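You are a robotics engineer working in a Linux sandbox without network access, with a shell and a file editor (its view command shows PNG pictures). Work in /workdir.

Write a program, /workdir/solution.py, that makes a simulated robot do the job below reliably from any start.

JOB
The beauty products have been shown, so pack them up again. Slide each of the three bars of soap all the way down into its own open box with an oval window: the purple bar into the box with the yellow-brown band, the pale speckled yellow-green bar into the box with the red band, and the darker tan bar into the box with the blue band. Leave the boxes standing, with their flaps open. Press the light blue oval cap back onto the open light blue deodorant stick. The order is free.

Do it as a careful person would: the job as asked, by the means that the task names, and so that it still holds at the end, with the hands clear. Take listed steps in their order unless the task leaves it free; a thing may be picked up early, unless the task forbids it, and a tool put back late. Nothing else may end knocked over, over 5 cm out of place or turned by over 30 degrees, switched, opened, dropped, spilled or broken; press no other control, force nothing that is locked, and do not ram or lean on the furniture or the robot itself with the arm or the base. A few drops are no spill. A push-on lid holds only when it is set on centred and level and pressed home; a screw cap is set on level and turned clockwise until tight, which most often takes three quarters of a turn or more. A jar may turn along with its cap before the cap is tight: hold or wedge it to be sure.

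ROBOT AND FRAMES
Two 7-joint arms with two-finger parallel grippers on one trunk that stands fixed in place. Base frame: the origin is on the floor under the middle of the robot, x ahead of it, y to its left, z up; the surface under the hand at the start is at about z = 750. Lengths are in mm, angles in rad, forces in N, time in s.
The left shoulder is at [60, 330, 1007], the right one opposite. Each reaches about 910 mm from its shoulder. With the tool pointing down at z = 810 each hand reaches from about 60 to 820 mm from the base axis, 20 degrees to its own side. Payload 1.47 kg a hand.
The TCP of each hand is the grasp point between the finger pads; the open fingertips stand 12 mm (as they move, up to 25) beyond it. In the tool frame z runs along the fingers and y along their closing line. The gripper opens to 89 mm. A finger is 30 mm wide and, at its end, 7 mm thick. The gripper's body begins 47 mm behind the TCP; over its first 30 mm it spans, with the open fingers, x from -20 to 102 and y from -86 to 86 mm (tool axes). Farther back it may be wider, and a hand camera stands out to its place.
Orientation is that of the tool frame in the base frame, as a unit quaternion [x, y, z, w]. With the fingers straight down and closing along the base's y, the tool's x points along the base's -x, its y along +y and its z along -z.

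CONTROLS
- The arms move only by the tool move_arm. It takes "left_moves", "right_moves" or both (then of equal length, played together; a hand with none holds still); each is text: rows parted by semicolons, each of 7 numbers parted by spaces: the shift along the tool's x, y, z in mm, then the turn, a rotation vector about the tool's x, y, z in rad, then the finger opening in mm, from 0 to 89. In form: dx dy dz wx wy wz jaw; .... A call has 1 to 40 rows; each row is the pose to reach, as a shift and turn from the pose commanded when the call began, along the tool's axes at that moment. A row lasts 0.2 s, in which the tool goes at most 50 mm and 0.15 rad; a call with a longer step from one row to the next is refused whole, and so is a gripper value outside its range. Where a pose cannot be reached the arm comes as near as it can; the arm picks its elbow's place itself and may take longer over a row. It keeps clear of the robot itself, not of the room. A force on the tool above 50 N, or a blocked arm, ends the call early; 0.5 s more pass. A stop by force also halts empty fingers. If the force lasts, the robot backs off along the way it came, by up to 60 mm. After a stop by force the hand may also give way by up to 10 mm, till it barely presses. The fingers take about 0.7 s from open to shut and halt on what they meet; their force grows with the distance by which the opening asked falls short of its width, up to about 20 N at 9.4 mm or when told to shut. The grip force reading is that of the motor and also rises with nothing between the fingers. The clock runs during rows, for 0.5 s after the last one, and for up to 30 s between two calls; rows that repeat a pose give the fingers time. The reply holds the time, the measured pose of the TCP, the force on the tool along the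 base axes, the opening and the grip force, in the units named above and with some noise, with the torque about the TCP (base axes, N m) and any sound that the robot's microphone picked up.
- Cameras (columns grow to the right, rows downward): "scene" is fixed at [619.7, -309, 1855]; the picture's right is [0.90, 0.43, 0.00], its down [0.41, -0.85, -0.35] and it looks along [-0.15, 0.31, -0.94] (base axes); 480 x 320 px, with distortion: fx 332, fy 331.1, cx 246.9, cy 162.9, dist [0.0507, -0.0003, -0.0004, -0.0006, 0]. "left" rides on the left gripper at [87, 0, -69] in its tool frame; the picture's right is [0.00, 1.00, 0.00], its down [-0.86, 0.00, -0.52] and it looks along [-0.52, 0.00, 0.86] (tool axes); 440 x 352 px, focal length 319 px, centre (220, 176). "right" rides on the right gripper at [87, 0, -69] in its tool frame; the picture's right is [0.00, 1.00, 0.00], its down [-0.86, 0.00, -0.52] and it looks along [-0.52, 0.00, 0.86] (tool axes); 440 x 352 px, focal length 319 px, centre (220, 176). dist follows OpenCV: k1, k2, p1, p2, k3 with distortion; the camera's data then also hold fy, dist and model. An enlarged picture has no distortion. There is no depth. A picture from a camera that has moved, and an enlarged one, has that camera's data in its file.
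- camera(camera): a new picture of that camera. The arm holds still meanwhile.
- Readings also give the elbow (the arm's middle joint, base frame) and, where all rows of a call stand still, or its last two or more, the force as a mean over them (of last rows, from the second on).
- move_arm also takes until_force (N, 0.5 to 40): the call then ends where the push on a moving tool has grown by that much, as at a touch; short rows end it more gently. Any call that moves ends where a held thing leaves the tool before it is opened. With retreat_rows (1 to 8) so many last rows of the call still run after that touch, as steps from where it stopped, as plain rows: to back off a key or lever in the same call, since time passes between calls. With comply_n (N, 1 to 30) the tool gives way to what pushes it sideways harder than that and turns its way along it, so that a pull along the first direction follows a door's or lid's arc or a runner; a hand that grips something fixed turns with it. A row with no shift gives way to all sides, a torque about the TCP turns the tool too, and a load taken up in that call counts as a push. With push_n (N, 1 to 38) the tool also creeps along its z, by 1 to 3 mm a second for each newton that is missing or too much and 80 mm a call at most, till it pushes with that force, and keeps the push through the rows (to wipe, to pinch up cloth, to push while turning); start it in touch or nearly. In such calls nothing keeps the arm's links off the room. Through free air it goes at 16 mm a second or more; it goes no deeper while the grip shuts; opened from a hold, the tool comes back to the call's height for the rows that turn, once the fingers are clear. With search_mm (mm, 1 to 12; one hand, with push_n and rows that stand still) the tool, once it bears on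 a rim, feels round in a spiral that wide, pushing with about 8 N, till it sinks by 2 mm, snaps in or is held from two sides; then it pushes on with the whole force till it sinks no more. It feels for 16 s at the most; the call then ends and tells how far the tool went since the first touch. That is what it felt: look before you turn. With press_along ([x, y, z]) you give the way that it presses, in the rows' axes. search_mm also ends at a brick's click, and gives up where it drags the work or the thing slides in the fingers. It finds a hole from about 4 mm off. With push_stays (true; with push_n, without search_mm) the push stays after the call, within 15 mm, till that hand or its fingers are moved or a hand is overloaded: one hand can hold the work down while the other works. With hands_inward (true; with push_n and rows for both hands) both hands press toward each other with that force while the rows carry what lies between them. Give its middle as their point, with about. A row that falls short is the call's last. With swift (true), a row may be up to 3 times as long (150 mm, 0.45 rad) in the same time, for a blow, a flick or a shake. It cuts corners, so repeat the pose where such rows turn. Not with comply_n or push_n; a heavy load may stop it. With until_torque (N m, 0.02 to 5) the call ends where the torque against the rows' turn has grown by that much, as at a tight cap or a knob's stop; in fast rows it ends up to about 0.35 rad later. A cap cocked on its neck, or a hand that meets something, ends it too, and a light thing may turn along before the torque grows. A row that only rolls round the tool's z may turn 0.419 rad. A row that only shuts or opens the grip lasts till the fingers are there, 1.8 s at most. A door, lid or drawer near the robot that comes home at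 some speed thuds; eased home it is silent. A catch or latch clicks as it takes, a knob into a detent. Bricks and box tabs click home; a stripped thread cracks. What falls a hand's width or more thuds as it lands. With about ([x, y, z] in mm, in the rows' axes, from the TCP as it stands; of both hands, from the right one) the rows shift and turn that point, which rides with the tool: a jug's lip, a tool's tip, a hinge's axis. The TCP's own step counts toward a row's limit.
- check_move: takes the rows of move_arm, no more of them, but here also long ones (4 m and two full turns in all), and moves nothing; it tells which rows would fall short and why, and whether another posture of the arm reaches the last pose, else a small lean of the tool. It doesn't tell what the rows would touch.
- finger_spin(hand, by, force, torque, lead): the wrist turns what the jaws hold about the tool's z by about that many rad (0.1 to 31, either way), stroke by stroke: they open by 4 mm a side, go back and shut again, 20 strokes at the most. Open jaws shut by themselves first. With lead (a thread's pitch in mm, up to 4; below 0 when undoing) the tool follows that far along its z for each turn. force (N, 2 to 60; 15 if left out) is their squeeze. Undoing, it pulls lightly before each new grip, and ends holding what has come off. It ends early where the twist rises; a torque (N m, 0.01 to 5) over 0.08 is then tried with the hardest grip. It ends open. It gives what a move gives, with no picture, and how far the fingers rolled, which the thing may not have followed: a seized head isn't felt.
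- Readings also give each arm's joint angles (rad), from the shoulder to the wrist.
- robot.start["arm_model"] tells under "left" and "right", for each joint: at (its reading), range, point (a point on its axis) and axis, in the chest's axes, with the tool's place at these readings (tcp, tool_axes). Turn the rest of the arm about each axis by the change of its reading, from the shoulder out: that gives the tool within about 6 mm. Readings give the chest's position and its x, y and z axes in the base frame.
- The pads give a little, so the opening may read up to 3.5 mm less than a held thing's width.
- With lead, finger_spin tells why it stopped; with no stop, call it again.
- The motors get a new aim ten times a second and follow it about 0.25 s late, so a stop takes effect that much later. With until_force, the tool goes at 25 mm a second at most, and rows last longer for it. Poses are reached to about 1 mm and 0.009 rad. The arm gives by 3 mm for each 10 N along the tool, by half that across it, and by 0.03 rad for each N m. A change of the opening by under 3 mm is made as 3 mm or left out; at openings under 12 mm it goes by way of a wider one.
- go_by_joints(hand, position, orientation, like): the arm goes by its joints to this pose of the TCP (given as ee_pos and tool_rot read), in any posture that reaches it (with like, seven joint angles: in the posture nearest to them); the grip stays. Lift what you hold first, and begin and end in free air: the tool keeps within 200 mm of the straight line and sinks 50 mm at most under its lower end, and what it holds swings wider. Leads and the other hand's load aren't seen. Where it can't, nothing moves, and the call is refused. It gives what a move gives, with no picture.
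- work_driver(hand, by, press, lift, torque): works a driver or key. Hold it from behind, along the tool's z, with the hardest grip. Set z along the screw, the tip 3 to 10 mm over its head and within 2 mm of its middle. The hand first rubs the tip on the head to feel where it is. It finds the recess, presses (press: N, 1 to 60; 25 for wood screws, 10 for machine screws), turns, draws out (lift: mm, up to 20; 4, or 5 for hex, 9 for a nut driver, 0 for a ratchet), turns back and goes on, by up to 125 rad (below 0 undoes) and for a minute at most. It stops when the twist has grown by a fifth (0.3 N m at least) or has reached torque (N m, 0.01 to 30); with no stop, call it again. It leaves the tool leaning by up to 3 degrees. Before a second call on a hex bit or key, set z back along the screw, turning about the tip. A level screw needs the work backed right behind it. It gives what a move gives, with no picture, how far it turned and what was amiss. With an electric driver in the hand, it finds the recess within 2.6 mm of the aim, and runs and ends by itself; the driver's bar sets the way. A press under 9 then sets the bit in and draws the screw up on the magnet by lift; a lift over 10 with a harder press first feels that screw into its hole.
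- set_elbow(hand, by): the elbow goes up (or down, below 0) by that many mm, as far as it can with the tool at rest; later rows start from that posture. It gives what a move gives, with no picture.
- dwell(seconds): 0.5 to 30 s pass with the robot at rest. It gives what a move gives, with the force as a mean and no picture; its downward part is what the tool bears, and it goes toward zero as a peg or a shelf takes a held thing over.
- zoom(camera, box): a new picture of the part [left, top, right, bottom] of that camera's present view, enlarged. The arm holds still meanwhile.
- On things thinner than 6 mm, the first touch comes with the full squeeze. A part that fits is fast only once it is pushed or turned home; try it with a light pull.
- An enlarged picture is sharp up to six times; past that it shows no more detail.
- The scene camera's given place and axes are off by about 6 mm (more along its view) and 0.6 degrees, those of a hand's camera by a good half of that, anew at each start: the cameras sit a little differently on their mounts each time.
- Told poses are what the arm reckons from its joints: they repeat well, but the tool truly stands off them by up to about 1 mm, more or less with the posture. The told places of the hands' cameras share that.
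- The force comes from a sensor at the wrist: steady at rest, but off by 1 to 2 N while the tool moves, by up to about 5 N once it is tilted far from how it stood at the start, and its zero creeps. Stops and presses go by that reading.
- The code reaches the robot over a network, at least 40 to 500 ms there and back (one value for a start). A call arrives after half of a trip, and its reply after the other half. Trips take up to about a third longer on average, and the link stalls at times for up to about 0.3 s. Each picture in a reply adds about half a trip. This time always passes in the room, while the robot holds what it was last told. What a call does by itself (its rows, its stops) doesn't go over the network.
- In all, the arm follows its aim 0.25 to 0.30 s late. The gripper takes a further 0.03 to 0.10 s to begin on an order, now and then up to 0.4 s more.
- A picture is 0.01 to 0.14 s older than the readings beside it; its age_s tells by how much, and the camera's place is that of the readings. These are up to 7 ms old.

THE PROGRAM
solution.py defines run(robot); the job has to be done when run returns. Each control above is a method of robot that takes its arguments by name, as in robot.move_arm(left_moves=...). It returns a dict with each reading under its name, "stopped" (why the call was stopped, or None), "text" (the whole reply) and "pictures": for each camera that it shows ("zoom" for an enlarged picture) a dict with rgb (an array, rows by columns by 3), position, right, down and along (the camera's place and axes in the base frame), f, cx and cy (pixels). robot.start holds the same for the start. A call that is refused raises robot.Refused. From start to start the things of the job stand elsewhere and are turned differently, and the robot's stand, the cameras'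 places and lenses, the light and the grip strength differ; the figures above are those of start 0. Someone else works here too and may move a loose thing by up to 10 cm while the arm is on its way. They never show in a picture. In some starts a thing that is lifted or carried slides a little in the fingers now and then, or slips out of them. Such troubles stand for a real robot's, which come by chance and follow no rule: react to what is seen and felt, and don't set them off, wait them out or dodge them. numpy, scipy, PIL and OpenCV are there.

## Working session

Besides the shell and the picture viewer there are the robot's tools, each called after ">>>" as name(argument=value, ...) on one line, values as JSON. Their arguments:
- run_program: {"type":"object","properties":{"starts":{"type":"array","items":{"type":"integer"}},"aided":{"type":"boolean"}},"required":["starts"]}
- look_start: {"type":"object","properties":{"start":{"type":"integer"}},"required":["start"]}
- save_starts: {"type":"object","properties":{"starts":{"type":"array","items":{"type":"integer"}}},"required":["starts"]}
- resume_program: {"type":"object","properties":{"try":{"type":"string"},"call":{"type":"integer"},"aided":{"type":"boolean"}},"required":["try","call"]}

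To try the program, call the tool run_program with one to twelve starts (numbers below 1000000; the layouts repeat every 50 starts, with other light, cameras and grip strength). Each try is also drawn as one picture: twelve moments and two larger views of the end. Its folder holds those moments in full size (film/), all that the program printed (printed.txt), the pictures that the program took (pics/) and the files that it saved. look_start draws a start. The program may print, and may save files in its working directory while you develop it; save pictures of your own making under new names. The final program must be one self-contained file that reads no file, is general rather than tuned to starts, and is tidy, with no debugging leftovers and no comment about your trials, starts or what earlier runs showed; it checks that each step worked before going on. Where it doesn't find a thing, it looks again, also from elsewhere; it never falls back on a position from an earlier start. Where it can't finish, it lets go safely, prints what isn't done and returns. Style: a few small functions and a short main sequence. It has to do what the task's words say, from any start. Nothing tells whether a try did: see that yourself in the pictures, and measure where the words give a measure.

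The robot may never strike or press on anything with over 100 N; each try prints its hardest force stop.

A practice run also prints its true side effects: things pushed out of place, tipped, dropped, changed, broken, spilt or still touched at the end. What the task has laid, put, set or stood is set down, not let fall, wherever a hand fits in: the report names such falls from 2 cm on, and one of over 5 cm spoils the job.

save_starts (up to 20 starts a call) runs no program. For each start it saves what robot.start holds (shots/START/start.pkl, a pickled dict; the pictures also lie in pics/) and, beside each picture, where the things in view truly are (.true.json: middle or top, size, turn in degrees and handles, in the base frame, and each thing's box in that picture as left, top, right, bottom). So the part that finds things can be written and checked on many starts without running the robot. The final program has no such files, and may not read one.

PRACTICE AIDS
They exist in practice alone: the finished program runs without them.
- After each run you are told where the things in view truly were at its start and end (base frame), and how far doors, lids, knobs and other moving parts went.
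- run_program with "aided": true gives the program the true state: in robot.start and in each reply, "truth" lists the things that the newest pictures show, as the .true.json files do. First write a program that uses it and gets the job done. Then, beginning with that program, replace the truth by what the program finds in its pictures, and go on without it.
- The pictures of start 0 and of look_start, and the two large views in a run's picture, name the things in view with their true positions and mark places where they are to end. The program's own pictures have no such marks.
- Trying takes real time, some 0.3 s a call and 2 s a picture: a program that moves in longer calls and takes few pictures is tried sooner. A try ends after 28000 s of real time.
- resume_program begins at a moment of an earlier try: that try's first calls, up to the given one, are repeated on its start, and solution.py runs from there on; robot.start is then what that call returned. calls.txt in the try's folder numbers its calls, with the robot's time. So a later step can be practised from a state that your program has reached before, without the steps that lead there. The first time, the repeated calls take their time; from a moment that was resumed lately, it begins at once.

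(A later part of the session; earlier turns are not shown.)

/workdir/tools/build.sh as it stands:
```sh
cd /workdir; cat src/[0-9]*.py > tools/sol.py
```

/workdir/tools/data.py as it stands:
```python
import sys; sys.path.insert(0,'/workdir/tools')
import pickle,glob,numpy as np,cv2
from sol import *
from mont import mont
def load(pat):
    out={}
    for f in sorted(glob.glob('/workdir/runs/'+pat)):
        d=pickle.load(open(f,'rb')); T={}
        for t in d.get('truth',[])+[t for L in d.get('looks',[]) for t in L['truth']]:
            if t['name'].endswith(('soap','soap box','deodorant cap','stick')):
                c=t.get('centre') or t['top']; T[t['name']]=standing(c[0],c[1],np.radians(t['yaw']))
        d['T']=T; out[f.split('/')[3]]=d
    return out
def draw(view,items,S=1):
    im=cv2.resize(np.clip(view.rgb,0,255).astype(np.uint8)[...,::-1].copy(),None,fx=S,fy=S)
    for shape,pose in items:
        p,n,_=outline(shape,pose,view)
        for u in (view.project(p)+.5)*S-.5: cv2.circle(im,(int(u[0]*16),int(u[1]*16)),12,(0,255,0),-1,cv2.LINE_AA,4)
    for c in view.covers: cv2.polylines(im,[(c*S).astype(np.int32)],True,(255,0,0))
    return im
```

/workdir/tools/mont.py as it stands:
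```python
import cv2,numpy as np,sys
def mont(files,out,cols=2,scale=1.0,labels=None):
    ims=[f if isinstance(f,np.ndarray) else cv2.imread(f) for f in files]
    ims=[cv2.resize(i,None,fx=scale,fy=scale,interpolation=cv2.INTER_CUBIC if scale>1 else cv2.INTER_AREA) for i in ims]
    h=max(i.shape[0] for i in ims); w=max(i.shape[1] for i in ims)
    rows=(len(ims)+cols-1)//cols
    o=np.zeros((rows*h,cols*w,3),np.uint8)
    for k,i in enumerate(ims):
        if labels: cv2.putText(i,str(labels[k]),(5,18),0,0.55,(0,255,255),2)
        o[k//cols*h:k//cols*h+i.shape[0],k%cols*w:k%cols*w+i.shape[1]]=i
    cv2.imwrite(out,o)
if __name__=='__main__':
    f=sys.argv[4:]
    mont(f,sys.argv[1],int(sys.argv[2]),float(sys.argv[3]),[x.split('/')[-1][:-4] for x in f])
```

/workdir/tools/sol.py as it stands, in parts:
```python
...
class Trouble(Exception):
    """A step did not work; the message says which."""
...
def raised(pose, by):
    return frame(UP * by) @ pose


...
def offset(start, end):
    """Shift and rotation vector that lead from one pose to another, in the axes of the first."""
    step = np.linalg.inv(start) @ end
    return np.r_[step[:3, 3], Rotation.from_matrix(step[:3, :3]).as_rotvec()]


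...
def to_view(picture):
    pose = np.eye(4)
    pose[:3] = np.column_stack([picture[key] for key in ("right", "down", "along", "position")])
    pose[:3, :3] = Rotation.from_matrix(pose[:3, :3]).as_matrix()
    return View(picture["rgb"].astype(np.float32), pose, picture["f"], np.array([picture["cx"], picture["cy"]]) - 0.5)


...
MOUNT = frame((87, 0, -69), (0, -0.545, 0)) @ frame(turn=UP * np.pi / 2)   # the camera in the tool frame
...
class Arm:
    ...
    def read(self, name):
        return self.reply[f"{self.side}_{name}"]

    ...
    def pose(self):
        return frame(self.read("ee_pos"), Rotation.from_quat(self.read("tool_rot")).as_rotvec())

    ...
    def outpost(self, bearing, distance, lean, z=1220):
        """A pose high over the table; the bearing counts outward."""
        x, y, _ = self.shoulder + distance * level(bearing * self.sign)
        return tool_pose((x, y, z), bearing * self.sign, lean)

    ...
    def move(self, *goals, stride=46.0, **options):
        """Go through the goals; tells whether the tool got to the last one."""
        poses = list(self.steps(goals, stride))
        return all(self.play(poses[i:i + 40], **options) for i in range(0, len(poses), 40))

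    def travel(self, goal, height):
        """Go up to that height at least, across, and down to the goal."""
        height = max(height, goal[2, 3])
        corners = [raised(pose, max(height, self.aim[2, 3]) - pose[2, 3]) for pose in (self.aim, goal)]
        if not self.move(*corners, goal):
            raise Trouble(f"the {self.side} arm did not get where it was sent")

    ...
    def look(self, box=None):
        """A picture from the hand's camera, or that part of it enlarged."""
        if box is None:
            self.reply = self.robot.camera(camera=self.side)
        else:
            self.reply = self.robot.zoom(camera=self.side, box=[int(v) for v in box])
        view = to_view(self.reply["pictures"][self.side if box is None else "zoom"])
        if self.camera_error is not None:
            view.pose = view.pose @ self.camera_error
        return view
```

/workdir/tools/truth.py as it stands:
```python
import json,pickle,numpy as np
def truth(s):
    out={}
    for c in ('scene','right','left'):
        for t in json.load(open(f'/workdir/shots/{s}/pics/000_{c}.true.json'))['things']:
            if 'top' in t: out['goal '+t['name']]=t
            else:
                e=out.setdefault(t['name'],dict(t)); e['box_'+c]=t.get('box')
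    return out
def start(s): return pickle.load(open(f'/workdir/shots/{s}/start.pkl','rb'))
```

>>> run_program(starts=[170,184,193,191,198,162,155,177], aided=true)

```text
start 170: the program crashed; ended at 2 s after 1 calls; force stops 0; side effects: none; picture: runs/010_start170/film.png
truly, at the start (base frame, mm): lavender soap middle [845.0, 457.0, 778.0], turned -139.0 degrees; lavender soap box top [582.0, 491.0, 752.0], turned -99.0 degrees; mint soap middle [834.0, 602.0, 778.0], turned 139.0 degrees; mint soap box top [409.0, 450.0, 752.0], turned 98.0 degrees; oatmeal soap middle [879.0, 16.0, 778.0], turned 28.0 degrees; oatmeal soap box top [733.0, 460.0, 752.0], turned -111.0 degrees; deodorant stick middle [237.0, 218.0, 802.0], turned -54.0 degrees; foundation cap middle [463.0, 111.0, 820.0], turned 99.0 degrees; primer tube middle [462.0, 69.0, 804.0], turned -79.0 degrees; lipstick cap middle [418.0, 14.0, 797.0], turned 93.0 degrees; foundation bottle middle [463.0, 111.0, 788.0], turned 99.0 degrees; oil dropper middle [450.0, 191.0, 802.0], turned 104.0 degrees; body butter jar lid middle [583.0, 90.0, 808.0], turned 104.0 degrees; face oil box flap middle [422.0, 229.0, 844.0], turned to -0.0 degrees (shut 0.0, open 160.0); lipstick middle [418.0, 14.0, 781.0], turned 93.0 degrees; primer cap middle [463.0, 69.0, 762.0], turned -79.0 degrees
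truly, at the end (base frame, mm): lavender soap middle [845.0, 457.0, 778.0], turned -139.0 degrees; lavender soap box top [582.0, 491.0, 752.0], turned -99.0 degrees; mint soap middle [834.0, 602.0, 778.0], turned 139.0 degrees; mint soap box top [409.0, 450.0, 752.0], turned 98.0 degrees; oatmeal soap middle [879.0, 16.0, 778.0], turned 28.0 degrees; oatmeal soap box top [733.0, 460.0, 752.0], turned -111.0 degrees; deodorant stick middle [237.0, 218.0, 802.0], turned -54.0 degrees; mint soap box flap middle [378.0, 446.0, 823.0], turned to 160.0 degrees (shut 0.0, open 160.0); face sponge box flap middle [515.0, 597.0, 854.0], turned to -0.0 degrees (shut 0.0, open 160.0); mint soap box middle [409.0, 450.0, 783.0], turned 98.0 degrees; body brush middle [305.0, 410.0, 773.0], turned 96.0 degrees; face sponge middle [443.0, 533.0, 765.0]; hair slide middle [340.0, 542.0, 752.0], turned 78.0 degrees; face sponge box middle [518.0, 598.0, 809.0], turned 100.0 degrees; zip case lid middle [271.0, 706.0, 792.0], turned to -0.0 degrees (shut 0.0, open 115.0); foundation cap middle [463.0, 111.0, 820.0], turned 99.0 degrees
truly, parts that move: face oil box flap turns from 0 (shut) to 160 (open) degrees: -0 at the start, -0 to -0 on the way, -0 at the end; mint soap box flap turns from 0 (shut) to 160 (open) degrees: 160 at the start, 160 to 160 on the way, 160 at the end; face sponge box flap turns from 0 (shut) to 160 (open) degrees: -0 at the start, -0 to -0 on the way, -0 at the end; zip case lid turns from 0 (shut) to 115 (open) degrees: -0 at the start, -0 to -0 on the way, -0 at the end
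Traceback (most recent call last):
  File "solution.py", line 7, in run
    for a in arms[::-1][:1]: a.travel(a.outpost(0.1,430,0.35),1200)
                             ~~~~~~~~^^^^^^^^^^^^^^^^^^^^^^^^^^^^^^
  File "/workdir/tools/sol.py", line 345, in travel
    raise Trouble(f"the {self.side} arm did not get where it was sent")
sol.Trouble: the right arm did not get where it was sent

start 184: the program crashed; ended at 15 s after 3 calls; force stops 0; side effects: none; picture: runs/010_start184/film.png
truly, at the start (base frame, mm): lavender soap middle [829.0, 356.0, 778.0], turned 144.0 degrees; lavender soap box top [627.0, 351.0, 752.0], turned -70.0 degrees; mint soap middle [920.0, 531.0, 778.0], turned 157.0 degrees; mint soap box top [773.0, 644.0, 752.0], turned -69.0 degrees; oatmeal soap middle [810.0, 82.0, 778.0], turned 81.0 degrees; oatmeal soap box top [575.0, 250.0, 752.0], turned 143.0 degrees; deodorant stick middle [228.0, 245.0, 802.0], turned 150.0 degrees; foundation cap middle [463.0, 111.0, 820.0], turned 99.0 degrees; primer tube middle [462.0, 69.0, 804.0], turned -79.0 degrees; lipstick cap middle [418.0, 14.0, 797.0], turned 93.0 degrees; body butter jar lid middle [583.0, 90.0, 808.0], turned 104.0 degrees; cleansing balm jar lid middle [428.0, -78.0, 787.0], turned 77.0 degrees; lipstick middle [418.0, 14.0, 781.0], turned 93.0 degrees; foundation bottle middle [463.0, 111.0, 788.0], turned 99.0 degrees; face sponge box flap middle [515.0, 597.0, 854.0], turned to -0.0 degrees (shut 0.0, open 160.0); oil dropper middle [450.0, 191.0, 802.0], turned 104.0 degrees
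truly, at the end (base frame, mm): lavender soap middle [829.0, 356.0, 778.0], turned 144.0 degrees; lavender soap box top [627.0, 351.0, 752.0], turned -70.0 degrees; mint soap middle [920.0, 531.0, 778.0], turned 157.0 degrees; mint soap box top [773.0, 644.0, 752.0], turned -69.0 degrees; oatmeal soap middle [810.0, 82.0, 778.0], turned 81.0 degrees; deodorant stick middle [228.0, 245.0, 802.0], turned 150.0 degrees; mirror head middle [465.0, -420.0, 950.0], turned to 0.0 degrees (shut 0.0, open 35.0); foundation cap middle [463.0, 111.0, 820.0], turned 99.0 degrees; lipstick cap middle [418.0, 14.0, 797.0], turned 93.0 degrees; primer tube middle [462.0, 69.0, 804.0], turned -79.0 degrees; cleansing balm jar lid middle [428.0, -78.0, 787.0], turned 77.0 degrees; face oil box flap middle [422.0, 229.0, 844.0], turned to -0.0 degrees (shut 0.0, open 160.0); lip balm pot lid middle [346.0, 41.0, 773.0], turned 90.0 degrees; lipstick middle [418.0, 14.0, 781.0], turned 93.0 degrees
truly, parts that move: face sponge box flap turns from 0 (shut) to 160 (open) degrees: -0 at the start, -0 to -0 on the way, -0 at the end; mirror head turns from 0 (shut) to 35 (open) degrees: 0 at the start, 0 to 0 on the way, 0 at the end; zip case lid turns from 0 (shut) to 115 (open) degrees: -0 at the start, -0 to -0 on the way, -0 at the end; small roller stone turns from 0 (shut) to 360 (open) degrees: 1.3 at the start, 1.3 to 1.3 on the way, 1.3 at the end; face oil box flap turns from 0 (shut) to 160 (open) degrees: -0 at the start, -0 to -0 on the way, -0 at the end
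Traceback (most recent call last):
  File "solution.py", line 11, in run
    out['views'].append((a.side,a.pose,a.reply['pictures'][a.side],a.read('joint angles'),e,offset(a.pose@MOUNT,v.pose))); out['truth']+=a.reply['truth']
                                ^^^^^^
  File "/workdir/tools/sol.py", line 300, in pose
    return frame(self.read("ee_pos"), Rotation.from_quat(self.read("tool_rot")).as_rotvec())
                 ~~~~~~~~~^^^^^^^^^^
  File "/workdir/tools/sol.py", line 296, in read
    return self.reply[f"{self.side}_{name}"]
           ~~~~~~~~~~^^^^^^^^^^^^^^^^^^^^^^^
KeyError: 'left_ee_pos'

start 193: the program crashed; ended at 15 s after 3 calls; force stops 0; side effects: none; picture: runs/010_start193/film.png
truly, at the start (base frame, mm): lavender soap middle [335.0, 108.0, 778.0], turned 38.0 degrees; lavender soap box top [379.0, 12.0, 752.0], turned 174.0 degrees; mint soap middle [244.0, -70.0, 778.0], turned -88.0 degrees; oatmeal soap middle [240.0, 213.0, 778.0], turned -51.0 degrees; oatmeal soap box top [641.0, 110.0, 752.0], turned 14.0 degrees; deodorant stick middle [939.0, 351.0, 802.0], turned 98.0 degrees; lavender soap box flap middle [376.0, -19.0, 823.0], turned to 160.0 degrees (shut 0.0, open 160.0); deodorant cap middle [470.0, 340.0, 767.0], turned -90.0 degrees; body butter jar lid middle [617.0, 410.0, 808.0], turned -76.0 degrees; body butter jar middle [617.0, 410.0, 780.0], turned -76.0 degrees; lavender soap box middle [379.0, 12.0, 783.0], turned 174.0 degrees; mint soap box flap middle [461.0, 208.0, 823.0], turned to 160.0 degrees (shut 0.0, open 160.0); mint soap box middle [491.0, 214.0, 783.0], turned 100.0 degrees; perfume vial middle [521.0, -107.0, 758.0], turned -93.0 degrees; foundation cap middle [737.0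, 389.0, 820.0], turned -82.0 degrees; perfume sample box flap middle [523.0, -161.0, 759.0], turned to 0.0 degrees (shut 0.0, open 160.0)
truly, at the end (base frame, mm): lavender soap middle [335.0, 108.0, 778.0], turned 38.0 degrees; lavender soap box top [379.0, 12.0, 752.0], turned 174.0 degrees; mint soap middle [244.0, -70.0, 778.0], turned -88.0 degrees; mint soap box top [491.0, 214.0, 752.0], turned 100.0 degrees; oatmeal soap middle [240.0, 213.0, 778.0], turned -51.0 degrees; oatmeal soap box top [641.0, 110.0, 752.0], turned 14.0 degrees; deodorant stick middle [939.0, 351.0, 802.0], turned 98.0 degrees; silk hydrangea bunch middle [682.0, -369.0, 876.0], turned -90.0 degrees; black cage lid middle [575.0, -400.0, 844.0], turned to -0.0 degrees (shut 0.0, open 105.0); yellow cage lid middle [545.0, -298.0, 835.0], turned to -0.0 degrees (shut 0.0, open 105.0); lavender soap box flap middle [376.0, -19.0, 823.0], turned to 160.0 degrees (shut 0.0, open 160.0); lavender soap box middle [379.0, 12.0, 783.0], turned 174.0 degrees; glass flower jar middle [682.0, -368.0, 829.0], turned -117.0 degrees
truly, parts that move: lavender soap box flap turns from 0 (shut) to 160 (open) degrees: 160 at the start, 160 to 160 on the way, 160 at the end; mint soap box flap turns from 0 (shut) to 160 (open) degrees: 160 at the start, 160 to 160 on the way, 160 at the end; perfume sample box flap turns from 0 (shut) to 160 (open) degrees: 0 at the start, 0 to 0 on the way, 0 at the end; black cage lid turns from 0 (shut) to 105 (open) degrees: -0 at the start, -0 to -0 on the way, -0 at the end; yellow cage lid turns from 0 (shut) to 105 (open) degrees: -0 at the start, -0 to -0 on the way, -0 at the end; yellow cage hook turns from 0 (shut) to 80 (open) degrees: -0 at the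 start, -0 to -0 on the way, -0 at the end
Traceback (most recent call last):
  File "solution.py", line 11, in run
    out['views'].append((a.side,a.pose,a.reply['pictures'][a.side],a.read('joint angles'),e,offset(a.pose@MOUNT,v.pose))); out['truth']+=a.reply['truth']
                                ^^^^^^
  File "/workdir/tools/sol.py", line 300, in pose
    return frame(self.read("ee_pos"), Rotation.from_quat(self.read("tool_rot")).as_rotvec())
                 ~~~~~~~~~^^^^^^^^^^
  File "/workdir/tools/sol.py", line 296, in read
    return self.reply[f"{self.side}_{name}"]
           ~~~~~~~~~~^^^^^^^^^^^^^^^^^^^^^^^
KeyError: 'left_ee_pos'

start 191: the program crashed; ended at 13 s after 3 calls; force stops 0; side effects: none; picture: runs/010_start191/film.png
truly, at the start (base frame, mm): lavender soap middle [419.0, -68.0, 778.0], turned -31.0 degrees; lavender soap box top [462.0, -134.0, 752.0], turned 9.0 degrees; mint soap middle [306.0, -63.0, 778.0], turned -54.0 degrees; mint soap box top [480.0, 61.0, 752.0], turned 39.0 degrees; oatmeal soap middle [356.0, 41.0, 778.0], turned 27.0 degrees; oatmeal soap box top [624.0, -35.0, 752.0], turned 31.0 degrees; deodorant stick middle [775.0, 32.0, 802.0], turned 78.0 degrees; lavender soap box flap middle [457.0, -103.0, 823.0], turned to 160.0 degrees (shut 0.0, open 160.0); mint soap box flap middle [460.0, 85.0, 823.0], turned to 160.0 degrees (shut 0.0, open 160.0); lavender soap box middle [462.0, -134.0, 783.0], turned 9.0 degrees; deodorant cap middle [470.0, 190.0, 767.0], turned -90.0 degrees; oatmeal soap box flap middle [608.0, -8.0, 823.0], turned to 160.0 degrees (shut 0.0, open 160.0); mint soap box middle [480.0, 61.0, 783.0], turned 39.0 degrees; perfume vial middle [521.0, -257.0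, 758.0], turned -93.0 degrees; body butter jar lid middle [617.0, 260.0, 808.0], turned -76.0 degrees; perfume cap middle [565.0, -259.0, 758.0], turned -93.0 degrees
truly, at the end (base frame, mm): lavender soap middle [419.0, -68.0, 778.0], turned -31.0 degrees; lavender soap box top [462.0, -134.0, 752.0], turned 9.0 degrees; mint soap middle [306.0, -63.0, 778.0], turned -54.0 degrees; mint soap box top [480.0, 61.0, 752.0], turned 39.0 degrees; oatmeal soap middle [356.0, 41.0, 778.0], turned 27.0 degrees; oatmeal soap box top [624.0, -35.0, 752.0], turned 31.0 degrees; deodorant stick middle [775.0, 32.0, 802.0], turned 78.0 degrees; silk hydrangea bunch middle [682.0, -519.0, 876.0], turned -90.0 degrees; yellow cage lid middle [545.0, -448.0, 835.0], turned to -0.0 degrees (shut 0.0, open 105.0); mint soap box flap middle [460.0, 85.0, 823.0], turned to 160.0 degrees (shut 0.0, open 160.0); lavender soap box flap middle [457.0, -103.0, 823.0], turned to 160.0 degrees (shut 0.0, open 160.0); black cage lid middle [575.0, -550.0, 844.0], turned to -0.0 degrees (shut 0.0, open 105.0); face sponge box flap middle [685.0, -247.0, 854.0], turned to -0.0 degrees (shut 0.0, open 160.0)
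truly, parts that move: lavender soap box flap turns from 0 (shut) to 160 (open) degrees: 160 at the start, 160 to 160 on the way, 160 at the end; mint soap box flap turns from 0 (shut) to 160 (open) degrees: 160 at the start, 160 to 160 on the way, 160 at the end; oatmeal soap box flap turns from 0 (shut) to 160 (open) degrees: 160 at the start, 160 to 160 on the way, 160 at the end; black cage lid turns from 0 (shut) to 105 (open) degrees: -0 at the start, -0 to -0 on the way, -0 at the end; face sponge box flap turns from 0 (shut) to 160 (open) degrees: -0 at the start, -0 to -0 on the way, -0 at the end; yellow cage lid turns from 0 (shut) to 105 (open) degrees: -0 at the start, -0 to -0 on the way, -0 at the end
Traceback (most recent call last):
  File "solution.py", line 11, in run
    out['views'].append((a.side,a.pose,a.reply['pictures'][a.side],a.read('joint angles'),e,offset(a.pose@MOUNT,v.pose))); out['truth']+=a.reply['truth']
                                ^^^^^^
  File "/workdir/tools/sol.py", line 300, in pose
    return frame(self.read("ee_pos"), Rotation.from_quat(self.read("tool_rot")).as_rotvec())
                 ~~~~~~~~~^^^^^^^^^^
  File "/workdir/tools/sol.py", line 296, in read
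    return self.reply[f"{self.side}_{name}"]
           ~~~~~~~~~~^^^^^^^^^^^^^^^^^^^^^^^
KeyError: 'left_ee_pos'

start 198: the program crashed; ended at 13 s after 3 calls; force stops 0; side effects: none; picture: runs/010_start198/film.png
truly, at the start (base frame, mm): lavender soap middle [385.0, -156.0, 778.0], turned -84.0 degrees; lavender soap box top [636.0, 224.0, 752.0], turned 74.0 degrees; mint soap middle [524.0, -107.0, 778.0], turned 96.0 degrees; mint soap box top [562.0, 91.0, 752.0], turned 0.0 degrees; oatmeal soap middle [326.0, 282.0, 778.0], turned -104.0 degrees; oatmeal soap box top [657.0, -27.0, 752.0], turned 89.0 degrees; deodorant stick middle [800.0, 113.0, 802.0], turned -169.0 degrees; lavender soap box flap middle [606.0, 233.0, 823.0], turned to 160.0 degrees (shut 0.0, open 160.0); mint soap box flap middle [562.0, 122.0, 823.0], turned to 160.0 degrees (shut 0.0, open 160.0); deodorant cap middle [570.0, 240.0, 767.0], turned -90.0 degrees; oatmeal soap box flap middle [626.0, -27.0, 823.0], turned to 160.0 degrees (shut 0.0, open 160.0); lavender soap box middle [636.0, 224.0, 783.0], turned 74.0 degrees; mint soap box middle [562.0, 91.0, 783.0], turned 0.0 degrees; perfume vial middle [621.0, -207.0, 758.0], turned -93.0 degrees; oatmeal soap box middle [657.0, -27.0, 783.0], turned 89.0 degrees; body butter jar lid middle [717.0, 310.0, 808.0], turned -76.0 degrees
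truly, at the end (base frame, mm): lavender soap middle [385.0, -156.0, 778.0], turned -84.0 degrees; mint soap middle [524.0, -107.0, 778.0], turned 96.0 degrees; mint soap box top [562.0, 91.0, 752.0], turned 0.0 degrees; oatmeal soap middle [326.0, 282.0, 778.0], turned -104.0 degrees; oatmeal soap box top [657.0, -27.0, 752.0], turned 89.0 degrees; deodorant stick middle [800.0, 113.0, 802.0], turned -169.0 degrees; yellow cage lid middle [645.0, -398.0, 835.0], turned to -0.0 degrees (shut 0.0, open 105.0); silk hydrangea bunch middle [782.0, -469.0, 876.0], turned -90.0 degrees; black cage lid middle [675.0, -500.0, 844.0], turned to -0.0 degrees (shut 0.0, open 105.0)
truly, parts that move: lavender soap box flap turns from 0 (shut) to 160 (open) degrees: 160 at the start, 160 to 160 on the way, 160 at the end; mint soap box flap turns from 0 (shut) to 160 (open) degrees: 160 at the start, 160 to 160 on the way, 160 at the end; oatmeal soap box flap turns from 0 (shut) to 160 (open) degrees: 160 at the start, 160 to 160 on the way, 160 at the end; yellow cage lid turns from 0 (shut) to 105 (open) degrees: -0 at the start, -0 to -0 on the way, -0 at the end; black cage lid turns from 0 (shut) to 105 (open) degrees: -0 at the start, -0 to -0 on the way, -0 at the end
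Traceback (most recent call last):
  File "solution.py", line 11, in run
    out['views'].append((a.side,a.pose,a.reply['pictures'][a.side],a.read('joint angles'),e,offset(a.pose@MOUNT,v.pose))); out['truth']+=a.reply['truth']
                                ^^^^^^
  File "/workdir/tools/sol.py", line 300, in pose
    return frame(self.read("ee_pos"), Rotation.from_quat(self.read("tool_rot")).as_rotvec())
                 ~~~~~~~~~^^^^^^^^^^
  File "/workdir/tools/sol.py", line 296, in read
    return self.reply[f"{self.side}_{name}"]
           ~~~~~~~~~~^^^^^^^^^^^^^^^^^^^^^^^
KeyError: 'left_ee_pos'

start 162: the program crashed; ended at 13 s after 3 calls; force stops 0; side effects: none; picture: runs/010_start162/film.png
truly, at the start (base frame, mm): lavender soap middle [473.0, 87.0, 778.0], turned -129.0 degrees; lavender soap box top [690.0, -129.0, 752.0], turned -7.0 degrees; mint soap middle [356.0, -253.0, 778.0], turned 171.0 degrees; mint soap box top [516.0, -125.0, 752.0], turned -35.0 degrees; oatmeal soap middle [289.0, -13.0, 778.0], turned -20.0 degrees; oatmeal soap box top [671.0, 97.0, 752.0], turned 97.0 degrees; deodorant stick middle [901.0, 194.0, 802.0], turned 38.0 degrees; deodorant cap middle [520.0, 190.0, 767.0], turned -90.0 degrees; oatmeal soap box flap middle [640.0, 93.0, 823.0], turned to 160.0 degrees (shut 0.0, open 160.0); mint soap box flap middle [534.0, -100.0, 823.0], turned to 160.0 degrees (shut 0.0, open 160.0); body butter jar lid middle [667.0, 260.0, 808.0], turned -76.0 degrees; mint soap box middle [516.0, -125.0, 783.0], turned -35.0 degrees; oatmeal soap box middle [671.0, 97.0, 783.0], turned 97.0 degrees; body butter jar middle [667.0, 260.0, 780.0], turned -76.0 degrees; perfume vial middle [571.0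, -257.0, 758.0], turned -93.0 degrees; foundation cap middle [787.0, 239.0, 820.0], turned -81.0 degrees
truly, at the end (base frame, mm): lavender soap middle [473.0, 87.0, 778.0], turned -129.0 degrees; lavender soap box top [690.0, -129.0, 752.0], turned -7.0 degrees; mint soap middle [356.0, -253.0, 778.0], turned 171.0 degrees; mint soap box top [516.0, -125.0, 752.0], turned -35.0 degrees; oatmeal soap middle [289.0, -13.0, 778.0], turned -20.0 degrees; oatmeal soap box top [671.0, 97.0, 752.0], turned 97.0 degrees; deodorant stick middle [901.0, 194.0, 802.0], turned 38.0 degrees; silk hydrangea bunch middle [733.0, -518.0, 876.0], turned -90.0 degrees; yellow cage lid middle [595.0, -448.0, 835.0], turned to -0.0 degrees (shut 0.0, open 105.0); black cage lid middle [625.0, -550.0, 844.0], turned to -0.0 degrees (shut 0.0, open 105.0); mint soap box flap middle [534.0, -100.0, 823.0], turned to 160.0 degrees (shut 0.0, open 160.0)
truly, parts that move: oatmeal soap box flap turns from 0 (shut) to 160 (open) degrees: 160 at the start, 160 to 160 on the way, 160 at the end; mint soap box flap turns from 0 (shut) to 160 (open) degrees: 160 at the start, 160 to 160 on the way, 160 at the end; yellow cage lid turns from 0 (shut) to 105 (open) degrees: -0 at the start, -0 to -0 on the way, -0 at the end; black cage lid turns from 0 (shut) to 105 (open) degrees: -0 at the start, -0 to -0 on the way, -0 at the end
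Traceback (most recent call last):
  File "solution.py", line 11, in run
    out['views'].append((a.side,a.pose,a.reply['pictures'][a.side],a.read('joint angles'),e,offset(a.pose@MOUNT,v.pose))); out['truth']+=a.reply['truth']
                                ^^^^^^
  File "/workdir/tools/sol.py", line 300, in pose
    return frame(self.read("ee_pos"), Rotation.from_quat(self.read("tool_rot")).as_rotvec())
                 ~~~~~~~~~^^^^^^^^^^
  File "/workdir/tools/sol.py", line 296, in read
    return self.reply[f"{self.side}_{name}"]
           ~~~~~~~~~~^^^^^^^^^^^^^^^^^^^^^^^
KeyError: 'left_ee_pos'

start 155: the program crashed; ended at 16 s after 3 calls; force stops 0; side effects: none; picture: runs/010_start155/film.png
truly, at the start (base frame, mm): lavender soap middle [292.0, 174.0, 778.0], turned 124.0 degrees; lavender soap box top [448.0, 72.0, 752.0], turned 48.0 degrees; mint soap middle [389.0, -370.0, 778.0], turned 163.0 degrees; mint soap box top [668.0, 122.0, 752.0], turned -44.0 degrees; oatmeal soap middle [401.0, 228.0, 778.0], turned -26.0 degrees; oatmeal soap box top [540.0, -127.0, 752.0], turned 166.0 degrees; deodorant stick middle [909.0, 237.0, 802.0], turned 8.0 degrees; oatmeal soap box flap middle [532.0, -157.0, 823.0], turned to 160.0 degrees (shut 0.0, open 160.0); lavender soap box flap middle [425.0, 93.0, 823.0], turned to 160.0 degrees (shut 0.0, open 160.0); body butter jar lid middle [617.0, 310.0, 808.0], turned -76.0 degrees; oatmeal soap box middle [540.0, -127.0, 783.0], turned 166.0 degrees; lavender soap box middle [448.0, 72.0, 783.0], turned 48.0 degrees; deodorant cap middle [470.0, 240.0, 767.0], turned -90.0 degrees; body butter jar middle [617.0, 310.0, 780.0], turned -76.0 degrees; perfume vial middle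 [521.0, -207.0, 758.0], turned -93.0 degrees; face sponge box flap middle [685.0, -197.0, 854.0], turned to -0.0 degrees (shut 0.0, open 160.0)
truly, at the end (base frame, mm): lavender soap middle [292.0, 174.0, 778.0], turned 124.0 degrees; lavender soap box top [448.0, 72.0, 752.0], turned 48.0 degrees; mint soap middle [389.0, -370.0, 778.0], turned 163.0 degrees; mint soap box top [668.0, 122.0, 752.0], turned -44.0 degrees; oatmeal soap middle [401.0, 228.0, 778.0], turned -26.0 degrees; oatmeal soap box top [540.0, -127.0, 752.0], turned 166.0 degrees; deodorant stick middle [909.0, 237.0, 802.0], turned 8.0 degrees; silk hydrangea bunch middle [682.0, -469.0, 876.0], turned -90.0 degrees; yellow cage lid middle [545.0, -398.0, 835.0], turned to -0.0 degrees (shut 0.0, open 105.0); black cage lid middle [575.0, -500.0, 844.0], turned to -0.0 degrees (shut 0.0, open 105.0); lavender soap box flap middle [425.0, 93.0, 823.0], turned to 160.0 degrees (shut 0.0, open 160.0)
truly, parts that move: oatmeal soap box flap turns from 0 (shut) to 160 (open) degrees: 160 at the start, 160 to 160 on the way, 160 at the end; lavender soap box flap turns from 0 (shut) to 160 (open) degrees: 160 at the start, 160 to 160 on the way, 160 at the end; face sponge box flap turns from 0 (shut) to 160 (open) degrees: -0 at the start, -0 to -0 on the way, -0 at the end; mint soap box flap turns from 0 (shut) to 160 (open) degrees: 160 at the start, 160 to 160 on the way, 160 at the end; yellow cage lid turns from 0 (shut) to 105 (open) degrees: -0 at the start, -0 to -0 on the way, -0 at the end; black cage lid turns from 0 (shut) to 105 (open) degrees: -0 at the start, -0 to -0 on the way, -0 at the end
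Traceback (most recent call last):
  File "solution.py", line 11, in run
    out['views'].append((a.side,a.pose,a.reply['pictures'][a.side],a.read('joint angles'),e,offset(a.pose@MOUNT,v.pose))); out['truth']+=a.reply['truth']
                                ^^^^^^
  File "/workdir/tools/sol.py", line 300, in pose
    return frame(self.read("ee_pos"), Rotation.from_quat(self.read("tool_rot")).as_rotvec())
                 ~~~~~~~~~^^^^^^^^^^
  File "/workdir/tools/sol.py", line 296, in read
    return self.reply[f"{self.side}_{name}"]
           ~~~~~~~~~~^^^^^^^^^^^^^^^^^^^^^^^
KeyError: 'left_ee_pos'

start 177: the program crashed; ended at 25 s after 5 calls; force stops 0; side effects: none; picture: runs/010_start177/film.png
truly, at the start (base frame, mm): lavender soap middle [480.0, 191.0, 778.0], turned 79.0 degrees; lavender soap box top [570.0, -204.0, 752.0], turned -3.0 degrees; mint soap middle [356.0, -387.0, 778.0], turned -121.0 degrees; mint soap box top [759.0, -40.0, 752.0], turned -118.0 degrees; oatmeal soap middle [358.0, 279.0, 778.0], turned -23.0 degrees; oatmeal soap box top [631.0, 92.0, 752.0], turned -56.0 degrees; deodorant stick middle [925.0, 231.0, 802.0], turned 145.0 degrees; lavender soap box flap middle [572.0, -173.0, 823.0], turned to 160.0 degrees (shut 0.0, open 160.0); deodorant cap middle [570.0, 190.0, 767.0], turned -90.0 degrees; body butter jar lid middle [717.0, 260.0, 808.0], turned -76.0 degrees; body butter jar middle [717.0, 260.0, 780.0], turned -76.0 degrees; oatmeal soap box flap middle [657.0, 109.0, 823.0], turned to 160.0 degrees (shut 0.0, open 160.0); lavender soap box middle [570.0, -204.0, 783.0], turned -3.0 degrees; oatmeal soap box middle [631.0, 92.0, 783.0], turned -56.0 degrees; foundation cap middle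 [837.0, 239.0, 820.0], turned -82.0 degrees; primer tube middle [838.0, 281.0, 804.0], turned 101.0 degrees
truly, at the end (base frame, mm): lavender soap middle [480.0, 191.0, 778.0], turned 79.0 degrees; lavender soap box top [570.0, -204.0, 752.0], turned -3.0 degrees; mint soap middle [356.0, -387.0, 778.0], turned -121.0 degrees; mint soap box top [759.0, -40.0, 752.0], turned -118.0 degrees; oatmeal soap middle [358.0, 279.0, 778.0], turned -23.0 degrees; oatmeal soap box top [631.0, 92.0, 752.0], turned -56.0 degrees; deodorant stick middle [925.0, 231.0, 802.0], turned 145.0 degrees; yellow cage lid middle [645.0, -448.0, 835.0], turned to -0.0 degrees (shut 0.0, open 105.0); silk hydrangea bunch middle [782.0, -519.0, 876.0], turned -90.0 degrees
truly, parts that move: lavender soap box flap turns from 0 (shut) to 160 (open) degrees: 160 at the start, 160 to 160 on the way, 160 at the end; oatmeal soap box flap turns from 0 (shut) to 160 (open) degrees: 160 at the start, 160 to 160 on the way, 160 at the end; yellow cage lid turns from 0 (shut) to 105 (open) degrees: -0 at the start, -0 to -0 on the way, -0 at the end
Traceback (most recent call last):
  File "solution.py", line 11, in run
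    out['views'].append((a.side,a.pose,a.reply['pictures'][a.side],a.read('joint angles'),e,offset(a.pose@MOUNT,v.pose))); out['truth']+=a.reply['truth']
                                ^^^^^^
  File "/workdir/tools/sol.py", line 300, in pose
    return frame(self.read("ee_pos"), Rotation.from_quat(self.read("tool_rot")).as_rotvec())
                 ~~~~~~~~~^^^^^^^^^^
  File "/workdir/tools/sol.py", line 296, in read
    return self.reply[f"{self.side}_{name}"]
           ~~~~~~~~~~^^^^^^^^^^^^^^^^^^^^^^^
KeyError: 'left_ee_pos'
```

```bash
cd /workdir && cut -c1-100 runs/010_start170/calls.txt; ls runs/010_start170; python - <<'E'
import sys; sys.path.insert(0,'/workdir/tools')
from truth import *
for s in (20,34,35,27):
    st=start(s); print(s,st['right_ee_pos'],st['right_joint angles'],st['left_ee_pos'],st['left_joint angles'])
for j in st['arm_model']['right']['joints'] if 'joints' in st['arm_model']['right'] else st['arm_model']['right']: print(j)
E
cut -c1-60 runs/010_start177/calls.txt;  tail -c 600 runs/010_start170/calls.txt
```

```text
1 2.1 s move_arm
calls.txt
film
film.png
pics
printed.txt
solution.py
20 [385.9, 66.2, 1055.7] [0.815, 0.117, 0.072, 1.648, -0.007, 1.377, -2.253] [362.7, 528.2, 1096.3] [-0.852, -0.4, 0.213, 2.053, 0.084, 1.48, 2.478]
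34 [463.0, -4.2, 1067.6] [0.457, 0.14, 0.244, 1.588, -0.035, 1.417, -2.436] [419.2, 484.9, 1053.8] [-1.061, -0.36, 0.55, 2.093, 0.188, 1.363, 2.562]
35 [462.5, 12.9, 1053.6] [0.527, 0.176, 0.201, 1.581, -0.038, 1.391, -2.412] [377.0, 518.7, 1078.3] [-1.155, -0.431, 0.489, 2.084, 0.201, 1.445, 2.412]
27 [446.8, -120.2, 1019.2] [0.724, -0.129, -0.215, 2.03, -0.03, 1.239, -2.621] [425.2, 182.6, 1004.4] [1.318, -0.422, -0.806, 2.208, -0.318, 1.251, -2.482]
at
range
point
axis
slides
tcp
tool_axes
1 6.8 s move_arm
2 15.4 s move_arm
3 24.1 s move_arm
4 24.9 s move_arm
5 24.9 s camera
1 2.1 s move_arm
```

View /workdir/runs/010_start170/film.png

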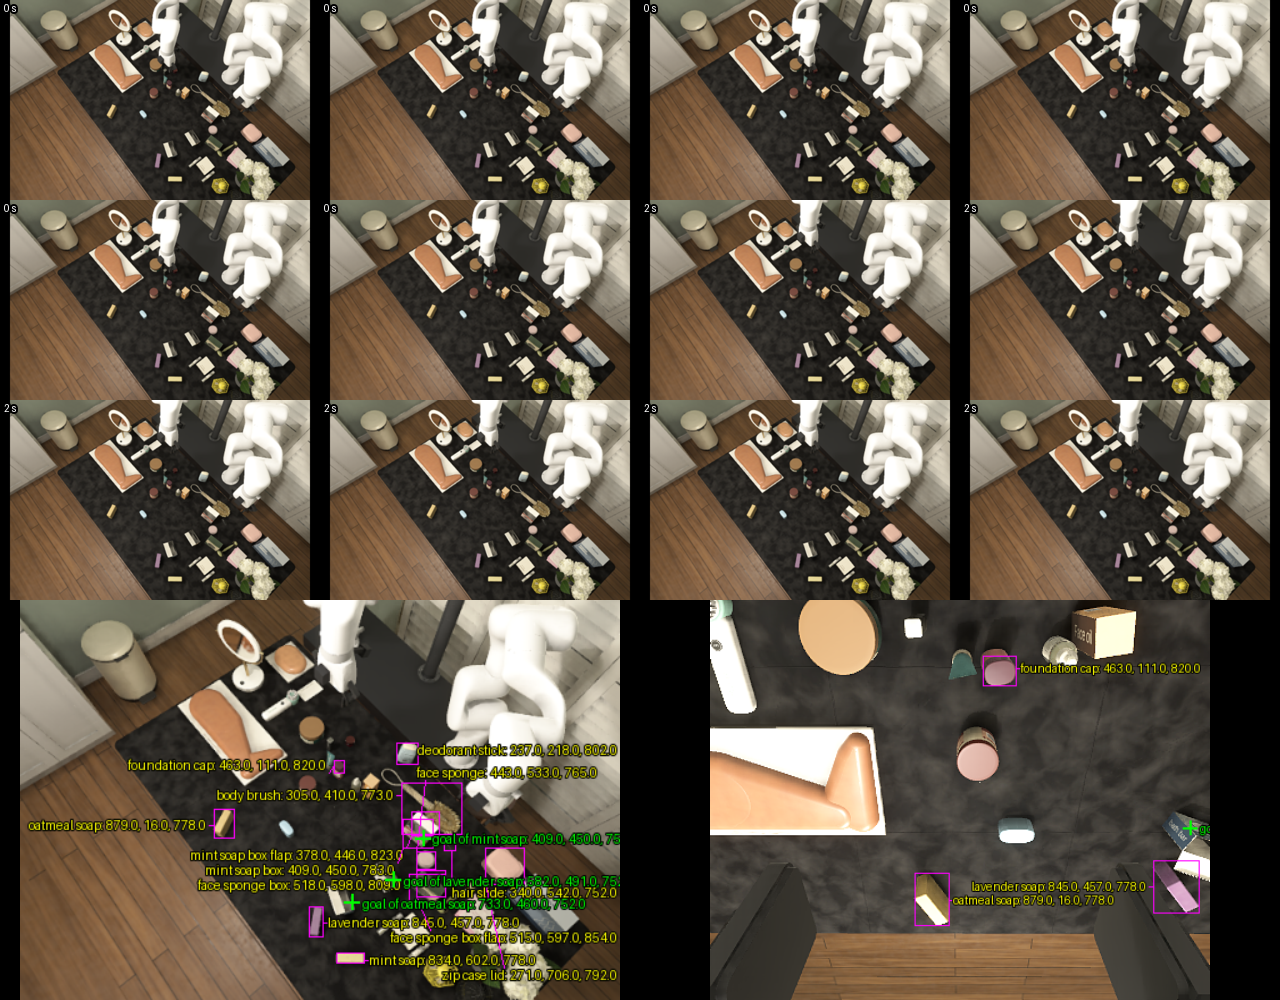

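```bash
cd /workdir
python - <<'E'
import sys; sys.path.insert(0,'/workdir/tools')
from truth import *
st=start(20); m=st['arm_model']['right']
for k in m: print(k,m[k])
s=open('/workdir/src/40_arm.py').read()
s=s.replace('''        if box is None:
            self.reply = self.robot.camera(camera=self.side)
        else:
            self.reply = self.robot.zoom(camera=self.side, box=[int(v) for v in box])
        view = to_view(self.reply["pictures"][self.side if box is None else "zoom"])
''','''        if box is None:
            view = to_view(self.robot.camera(camera=self.side)["pictures"][self.side])
        else:
            view = to_view(self.robot.zoom(camera=self.side, box=[int(v) for v in box])["pictures"]["zoom"])
''')
s=s.replace('''        height = max(height, goal[2, 3])
        corners = [raised(pose, max(height, self.aim[2, 3]) - pose[2, 3]) for pose in (self.aim, goal)]
        if not self.move(*corners, goal):
            raise Trouble(f"the {self.side} arm did not get where it was sent")''','''        corners = [raised(pose, height - pose[2, 3]) for pose in (self.aim, goal) if pose[2, 3] < height]
        if not self.move(*corners, goal):
            raise Trouble(f"the {self.side} arm did not get where it was sent")''')
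open('/workdir/src/40_arm.py','w').write(s)
E
sh tools/build.sh; cat > tools/spy.py <<'E'
"""Dev wrapper: logs every call into log.txt / log.pkl."""
import pickle,numpy as np
class Spy:
    def __init__(s,robot):
        s.robot=robot; s.start=robot.start; s.Refused=robot.Refused; s.f=open('log.txt','w'); s.n=0; s.log=[('start',{},robot.start)]; s.truth={}
        s.note(robot.start)
    def note(s,r):
        for t in r.get('truth',[]):
            if 'centre' in t: s.truth[t['name']]=t
    def __getattr__(s,name):
        def call(**kw):
            r=getattr(s.robot,name)(**kw); s.n+=1; s.log.append((name,kw,r)); s.note(r)
            side='left' if 'left_moves' in kw else 'right'
            a={k:(v if 'moves' not in k else '%d rows'%(v.count(';')+1)) for k,v in kw.items()}
            x={k:v for k,v in r.items() if k not in s.start and 'joints allow' not in k}
            b=[r.get(side+k) for k in ('_ee_pos','_contact_force','_gripper_width','_joint angles')] if name=='move_arm' else ''
            print(s.n,r.get('clock'),name,a,b,r.get('stopped') or '',x or '',file=s.f,flush=True)
            return r
        return call
    def save(s): pickle.dump(s.log,open('log.pkl','wb'))
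E
cat > solution.py <<'E'
import sys; sys.path.insert(0,'/workdir/tools')
from sol import *
from spy import Spy
import pickle
def run(robot):
    robot=Spy(robot)
    arms=[Arm(robot,s) for s in ('left','right')]
    out={'views':[]}
    for a in arms[::-1][:1]: a.travel(a.outpost(0.1,430,0.35),960)
    for a in arms:
        for b,r,l in ((-0.8,450,0.45),(-0.45,700,0.7),(0.15,700,0.7),(0.1,430,0.35)):
            g=a.outpost(b,r,l); a.travel(g,960); e=offset(g,a.pose); v=a.look()
            out['views'].append((a.side,a.pose,robot.log[-1][2]['pictures'][a.side],a.read('joint angles'),e,offset(a.pose@MOUNT,v.pose)))
    out['truth']=list(robot.truth.values())
    pickle.dump(out,open('sweep.pkl','wb'))
E
```

```text
at [0.81524, 0.11624, 0.07173, 1.64724, -0.00716, 1.37794, -2.25339]
range [[-3.05433, 3.05433], [-2.02458, 2.05949], [-3.05433, 3.05433], [-0.05236, 3.15905], [-3.05433, 3.05433], [-1.65806, 3.10669], [-3.05433, 3.05433]]
point [[60.0, -330.0, 0.0], [60.0, -330.0, 0.0], [83.3, -305.3, 291.0], [116.2, -264.8, 285.0], [338.2, 7.1, 295.6], [338.2, 7.1, 295.6], [386.1, 66.1, 198.6]]
axis [[0.0, 0.0, 1.0], [-0.7279, 0.6857, 0.0], [0.0795, 0.0844, 0.9933], [-0.7748, 0.6322, 0.0083], [0.6193, 0.7615, -0.1912], [-0.7757, 0.6311, 0.0013], [-0.0007, 0.0013, -1.0]]
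slides [False, False, False, False, False, False, False]
tcp [386.0, 66.3, 48.8]
tool_axes [[-1.0, 0.0005, 0.0007], [0.0005, 1.0, 0.0013], [-0.0007, 0.0013, -1.0]]
```

>>> run_program(starts=[170], aided=true)

```text
start 170: the program ran to its end; ended at 41 s after 17 calls; force stops 0; side effects: none; picture: runs/011_start170/film.png
truly, at the start (base frame, mm): lavender soap middle [845.0, 457.0, 778.0], turned -139.0 degrees; lavender soap box top [582.0, 491.0, 752.0], turned -99.0 degrees; mint soap middle [834.0, 602.0, 778.0], turned 139.0 degrees; mint soap box top [409.0, 450.0, 752.0], turned 98.0 degrees; oatmeal soap middle [879.0, 16.0, 778.0], turned 28.0 degrees; oatmeal soap box top [733.0, 460.0, 752.0], turned -111.0 degrees; deodorant stick middle [237.0, 218.0, 802.0], turned -54.0 degrees; foundation cap middle [463.0, 111.0, 820.0], turned 99.0 degrees; primer tube middle [462.0, 69.0, 804.0], turned -79.0 degrees; lipstick cap middle [418.0, 14.0, 797.0], turned 93.0 degrees; foundation bottle middle [463.0, 111.0, 788.0], turned 99.0 degrees; oil dropper middle [450.0, 191.0, 802.0], turned 104.0 degrees; body butter jar lid middle [583.0, 90.0, 808.0], turned 104.0 degrees; face oil box flap middle [422.0, 229.0, 844.0], turned to -0.0 degrees (shut 0.0, open 160.0); lipstick middle [418.0, 14.0, 781.0], turned 93.0 degrees; primer cap middle [463.0, 69.0, 762.0], turned -79.0 degrees
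truly, at the end (base frame, mm): lavender soap middle [845.0, 457.0, 778.0], turned -139.0 degrees; lavender soap box top [582.0, 491.0, 752.0], turned -99.0 degrees; mint soap middle [834.0, 602.0, 778.0], turned 139.0 degrees; mint soap box top [409.0, 450.0, 752.0], turned 98.0 degrees; oatmeal soap middle [879.0, 16.0, 778.0], turned 28.0 degrees; oatmeal soap box top [733.0, 460.0, 752.0], turned -111.0 degrees; deodorant stick middle [237.0, 218.0, 802.0], turned -54.0 degrees; mirror head middle [465.0, -420.0, 950.0], turned to 0.0 degrees (shut 0.0, open 35.0); face oil box flap middle [422.0, 229.0, 844.0], turned to -0.0 degrees (shut 0.0, open 160.0); mint soap box flap middle [378.0, 446.0, 823.0], turned to 160.0 degrees (shut 0.0, open 160.0); face sponge box flap middle [515.0, 597.0, 854.0], turned to -0.0 degrees (shut 0.0, open 160.0); lavender soap box flap middle [613.0, 486.0, 823.0], turned to 160.0 degrees (shut 0.0, open 160.0); oil dropper middle [450.0, 191.0, 802.0], turned 104.0 degrees; mirror light button middle [503.0, -406.0, 770.0], slid to -0.0 (shut 0.0, open 2.0)
truly, parts that move: face oil box flap turns from 0 (shut) to 160 (open) degrees: -0 at the start, -0 to -0 on the way, -0 at the end; mirror head turns from 0 (shut) to 35 (open) degrees: 0 at the start, 0 to 0 on the way, 0 at the end; mint soap box flap turns from 0 (shut) to 160 (open) degrees: 160 at the start, 160 to 160 on the way, 160 at the end; face sponge box flap turns from 0 (shut) to 160 (open) degrees: -0 at the start, -0 to -0 on the way, -0 at the end; zip case lid turns from 0 (shut) to 115 (open) degrees: -0 at the start, -0 to -0 on the way, -0 at the end; oatmeal soap box flap turns from 0 (shut) to 160 (open) degrees: 160 at the start, 160 to 160 on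 the way, 160 at the end; lavender soap box flap turns from 0 (shut) to 160 (open) degrees: 160 at the start, 160 to 160 on the way, 160 at the end; mirror light button slides from 0 (shut) to 2 (open) mm: -0 at the start, -0 to -0 on the way, -0 at the end
```

```bash
cd /workdir && cat runs/011*/log.txt; python - <<'E'
import sys; sys.path.insert(0,'/workdir/tools')
from data import *
np.set_printoptions(precision=2,suppress=True,linewidth=160)
d=load('011*/sweep.pkl')['011_start170']
for v in d['views']: print(v[4]*[1,1,1,1e3,1e3,1e3],v[5]*[1,1,1,1e3,1e3,1e3])
mont([v[2]['rgb'][...,::-1].copy() for v in d['views']],'view/a.png',4,1)
E
```

```text
1 6.0 move_arm {'right_moves': '26 rows'} [[488.6, -373.2, 1220.1], [0.0, -0.5, 0.1], 88.7, [0.073, -0.36, -0.127, 1.782, -0.059, 1.367, 0.047]]  
2 13.2 move_arm {'left_moves': '31 rows'} [[373.7, 7.3, 1219.8], [0.2, 0.1, 0.6], 88.7, [0.339, -0.407, 0.337, 1.847, 0.19, 1.234, -0.141]]  
3 None camera {'camera': 'left'}   {'taken': ''}
4 17.0 move_arm {'left_moves': '7 rows'} [[689.6, 24.8, 1220.9], [0.7, 0.7, 0.2], 88.7, [0.253, 0.337, 0.267, 1.196, -0.127, 0.922, 0.063]]  
5 None camera {'camera': 'left'}   {'taken': ''}
6 21.2 move_arm {'left_moves': '9 rows'} [[752.4, 432.7, 1219.5], [0.7, 1.5, 0.4], 88.7, [-0.143, 0.332, -0.005, 1.194, -0.002, 0.92, 0.005]]  
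7 None camera {'camera': 'left'}   {'taken': ''}
8 25.0 move_arm {'left_moves': '6 rows'} [[489.0, 373.5, 1218.4], [0.2, 0.8, 0.3], 88.7, [-0.115, -0.36, 0.009, 1.791, 0.009, 1.356, -0.009]]  
9 None camera {'camera': 'left'}   {'taken': ''}
10 28.5 move_arm {'right_moves': '9 rows'} [[373.2, -6.9, 1220.4], [-0.2, 0.2, -0.3], 88.7, [0.478, -0.389, 0.239, 1.843, 0.129, 1.23, -0.093]]  
11 None camera {'camera': 'right'}   {'taken': ''}
12 32.3 move_arm {'right_moves': '7 rows'} [[689.7, -25.2, 1221.0], [-0.1, -0.4, -0.2], 88.7, [0.353, 0.33, 0.133, 1.196, -0.068, 0.92, 0.035]]  
13 None camera {'camera': 'right'}   {'taken': ''}
14 36.5 move_arm {'right_moves': '9 rows'} [[752.6, -434.3, 1219.8], [-0.3, -0.6, 0.1], 88.7, [-0.059, 0.33, -0.124, 1.199, 0.065, 0.915, -0.028]]  
15 None camera {'camera': 'right'}   {'taken': ''}
16 40.1 move_arm {'right_moves': '6 rows'} [[489.2, -373.5, 1218.5], [-0.1, -0.3, 0.1], 88.7, [-0.003, -0.358, -0.072, 1.787, -0.037, 1.361, 0.024]]  
17 None camera {'camera': 'right'}   {'taken': ''}
[-0.17 -0.35  0.14  4.04 -0.48 -0.34] [ 0.11  0.04  0.25  2.3  -0.04 -2.64]
[ 0.26  0.78 -0.96 -1.25 -0.53  0.27] [-0.22  0.09  0.81  2.43 -0.81 -0.44]
[-0.32  1.73  0.38  1.25 -3.8  -0.8 ] [ 0.34  0.27  1.11  1.69 -0.5   0.42]
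[ 0.6  -0.65  1.92 -3.87  2.21  1.73] [ 0.36  0.33  0.35  2.94 -0.85 -1.11]
[ 0.29 -0.57 -0.3  -2.69 -4.48  1.45] [ 0.56  0.38 -0.41  6.26 -2.31  0.49]
[ 0.4  -0.74 -0.97 -4.24 -1.78 -2.28] [ 0.1   0.25 -0.56  3.65 -0.63 -0.76]
[ 0.16 -0.57  0.4   4.65 -0.47  2.96] [-0.61  0.45 -0.36  3.39 -1.33  1.01]
[ 0.78  0.24  1.88 -0.24 -1.88 -2.56] [-0.73  0.63 -0.34  4.27  0.66 -0.12]
```

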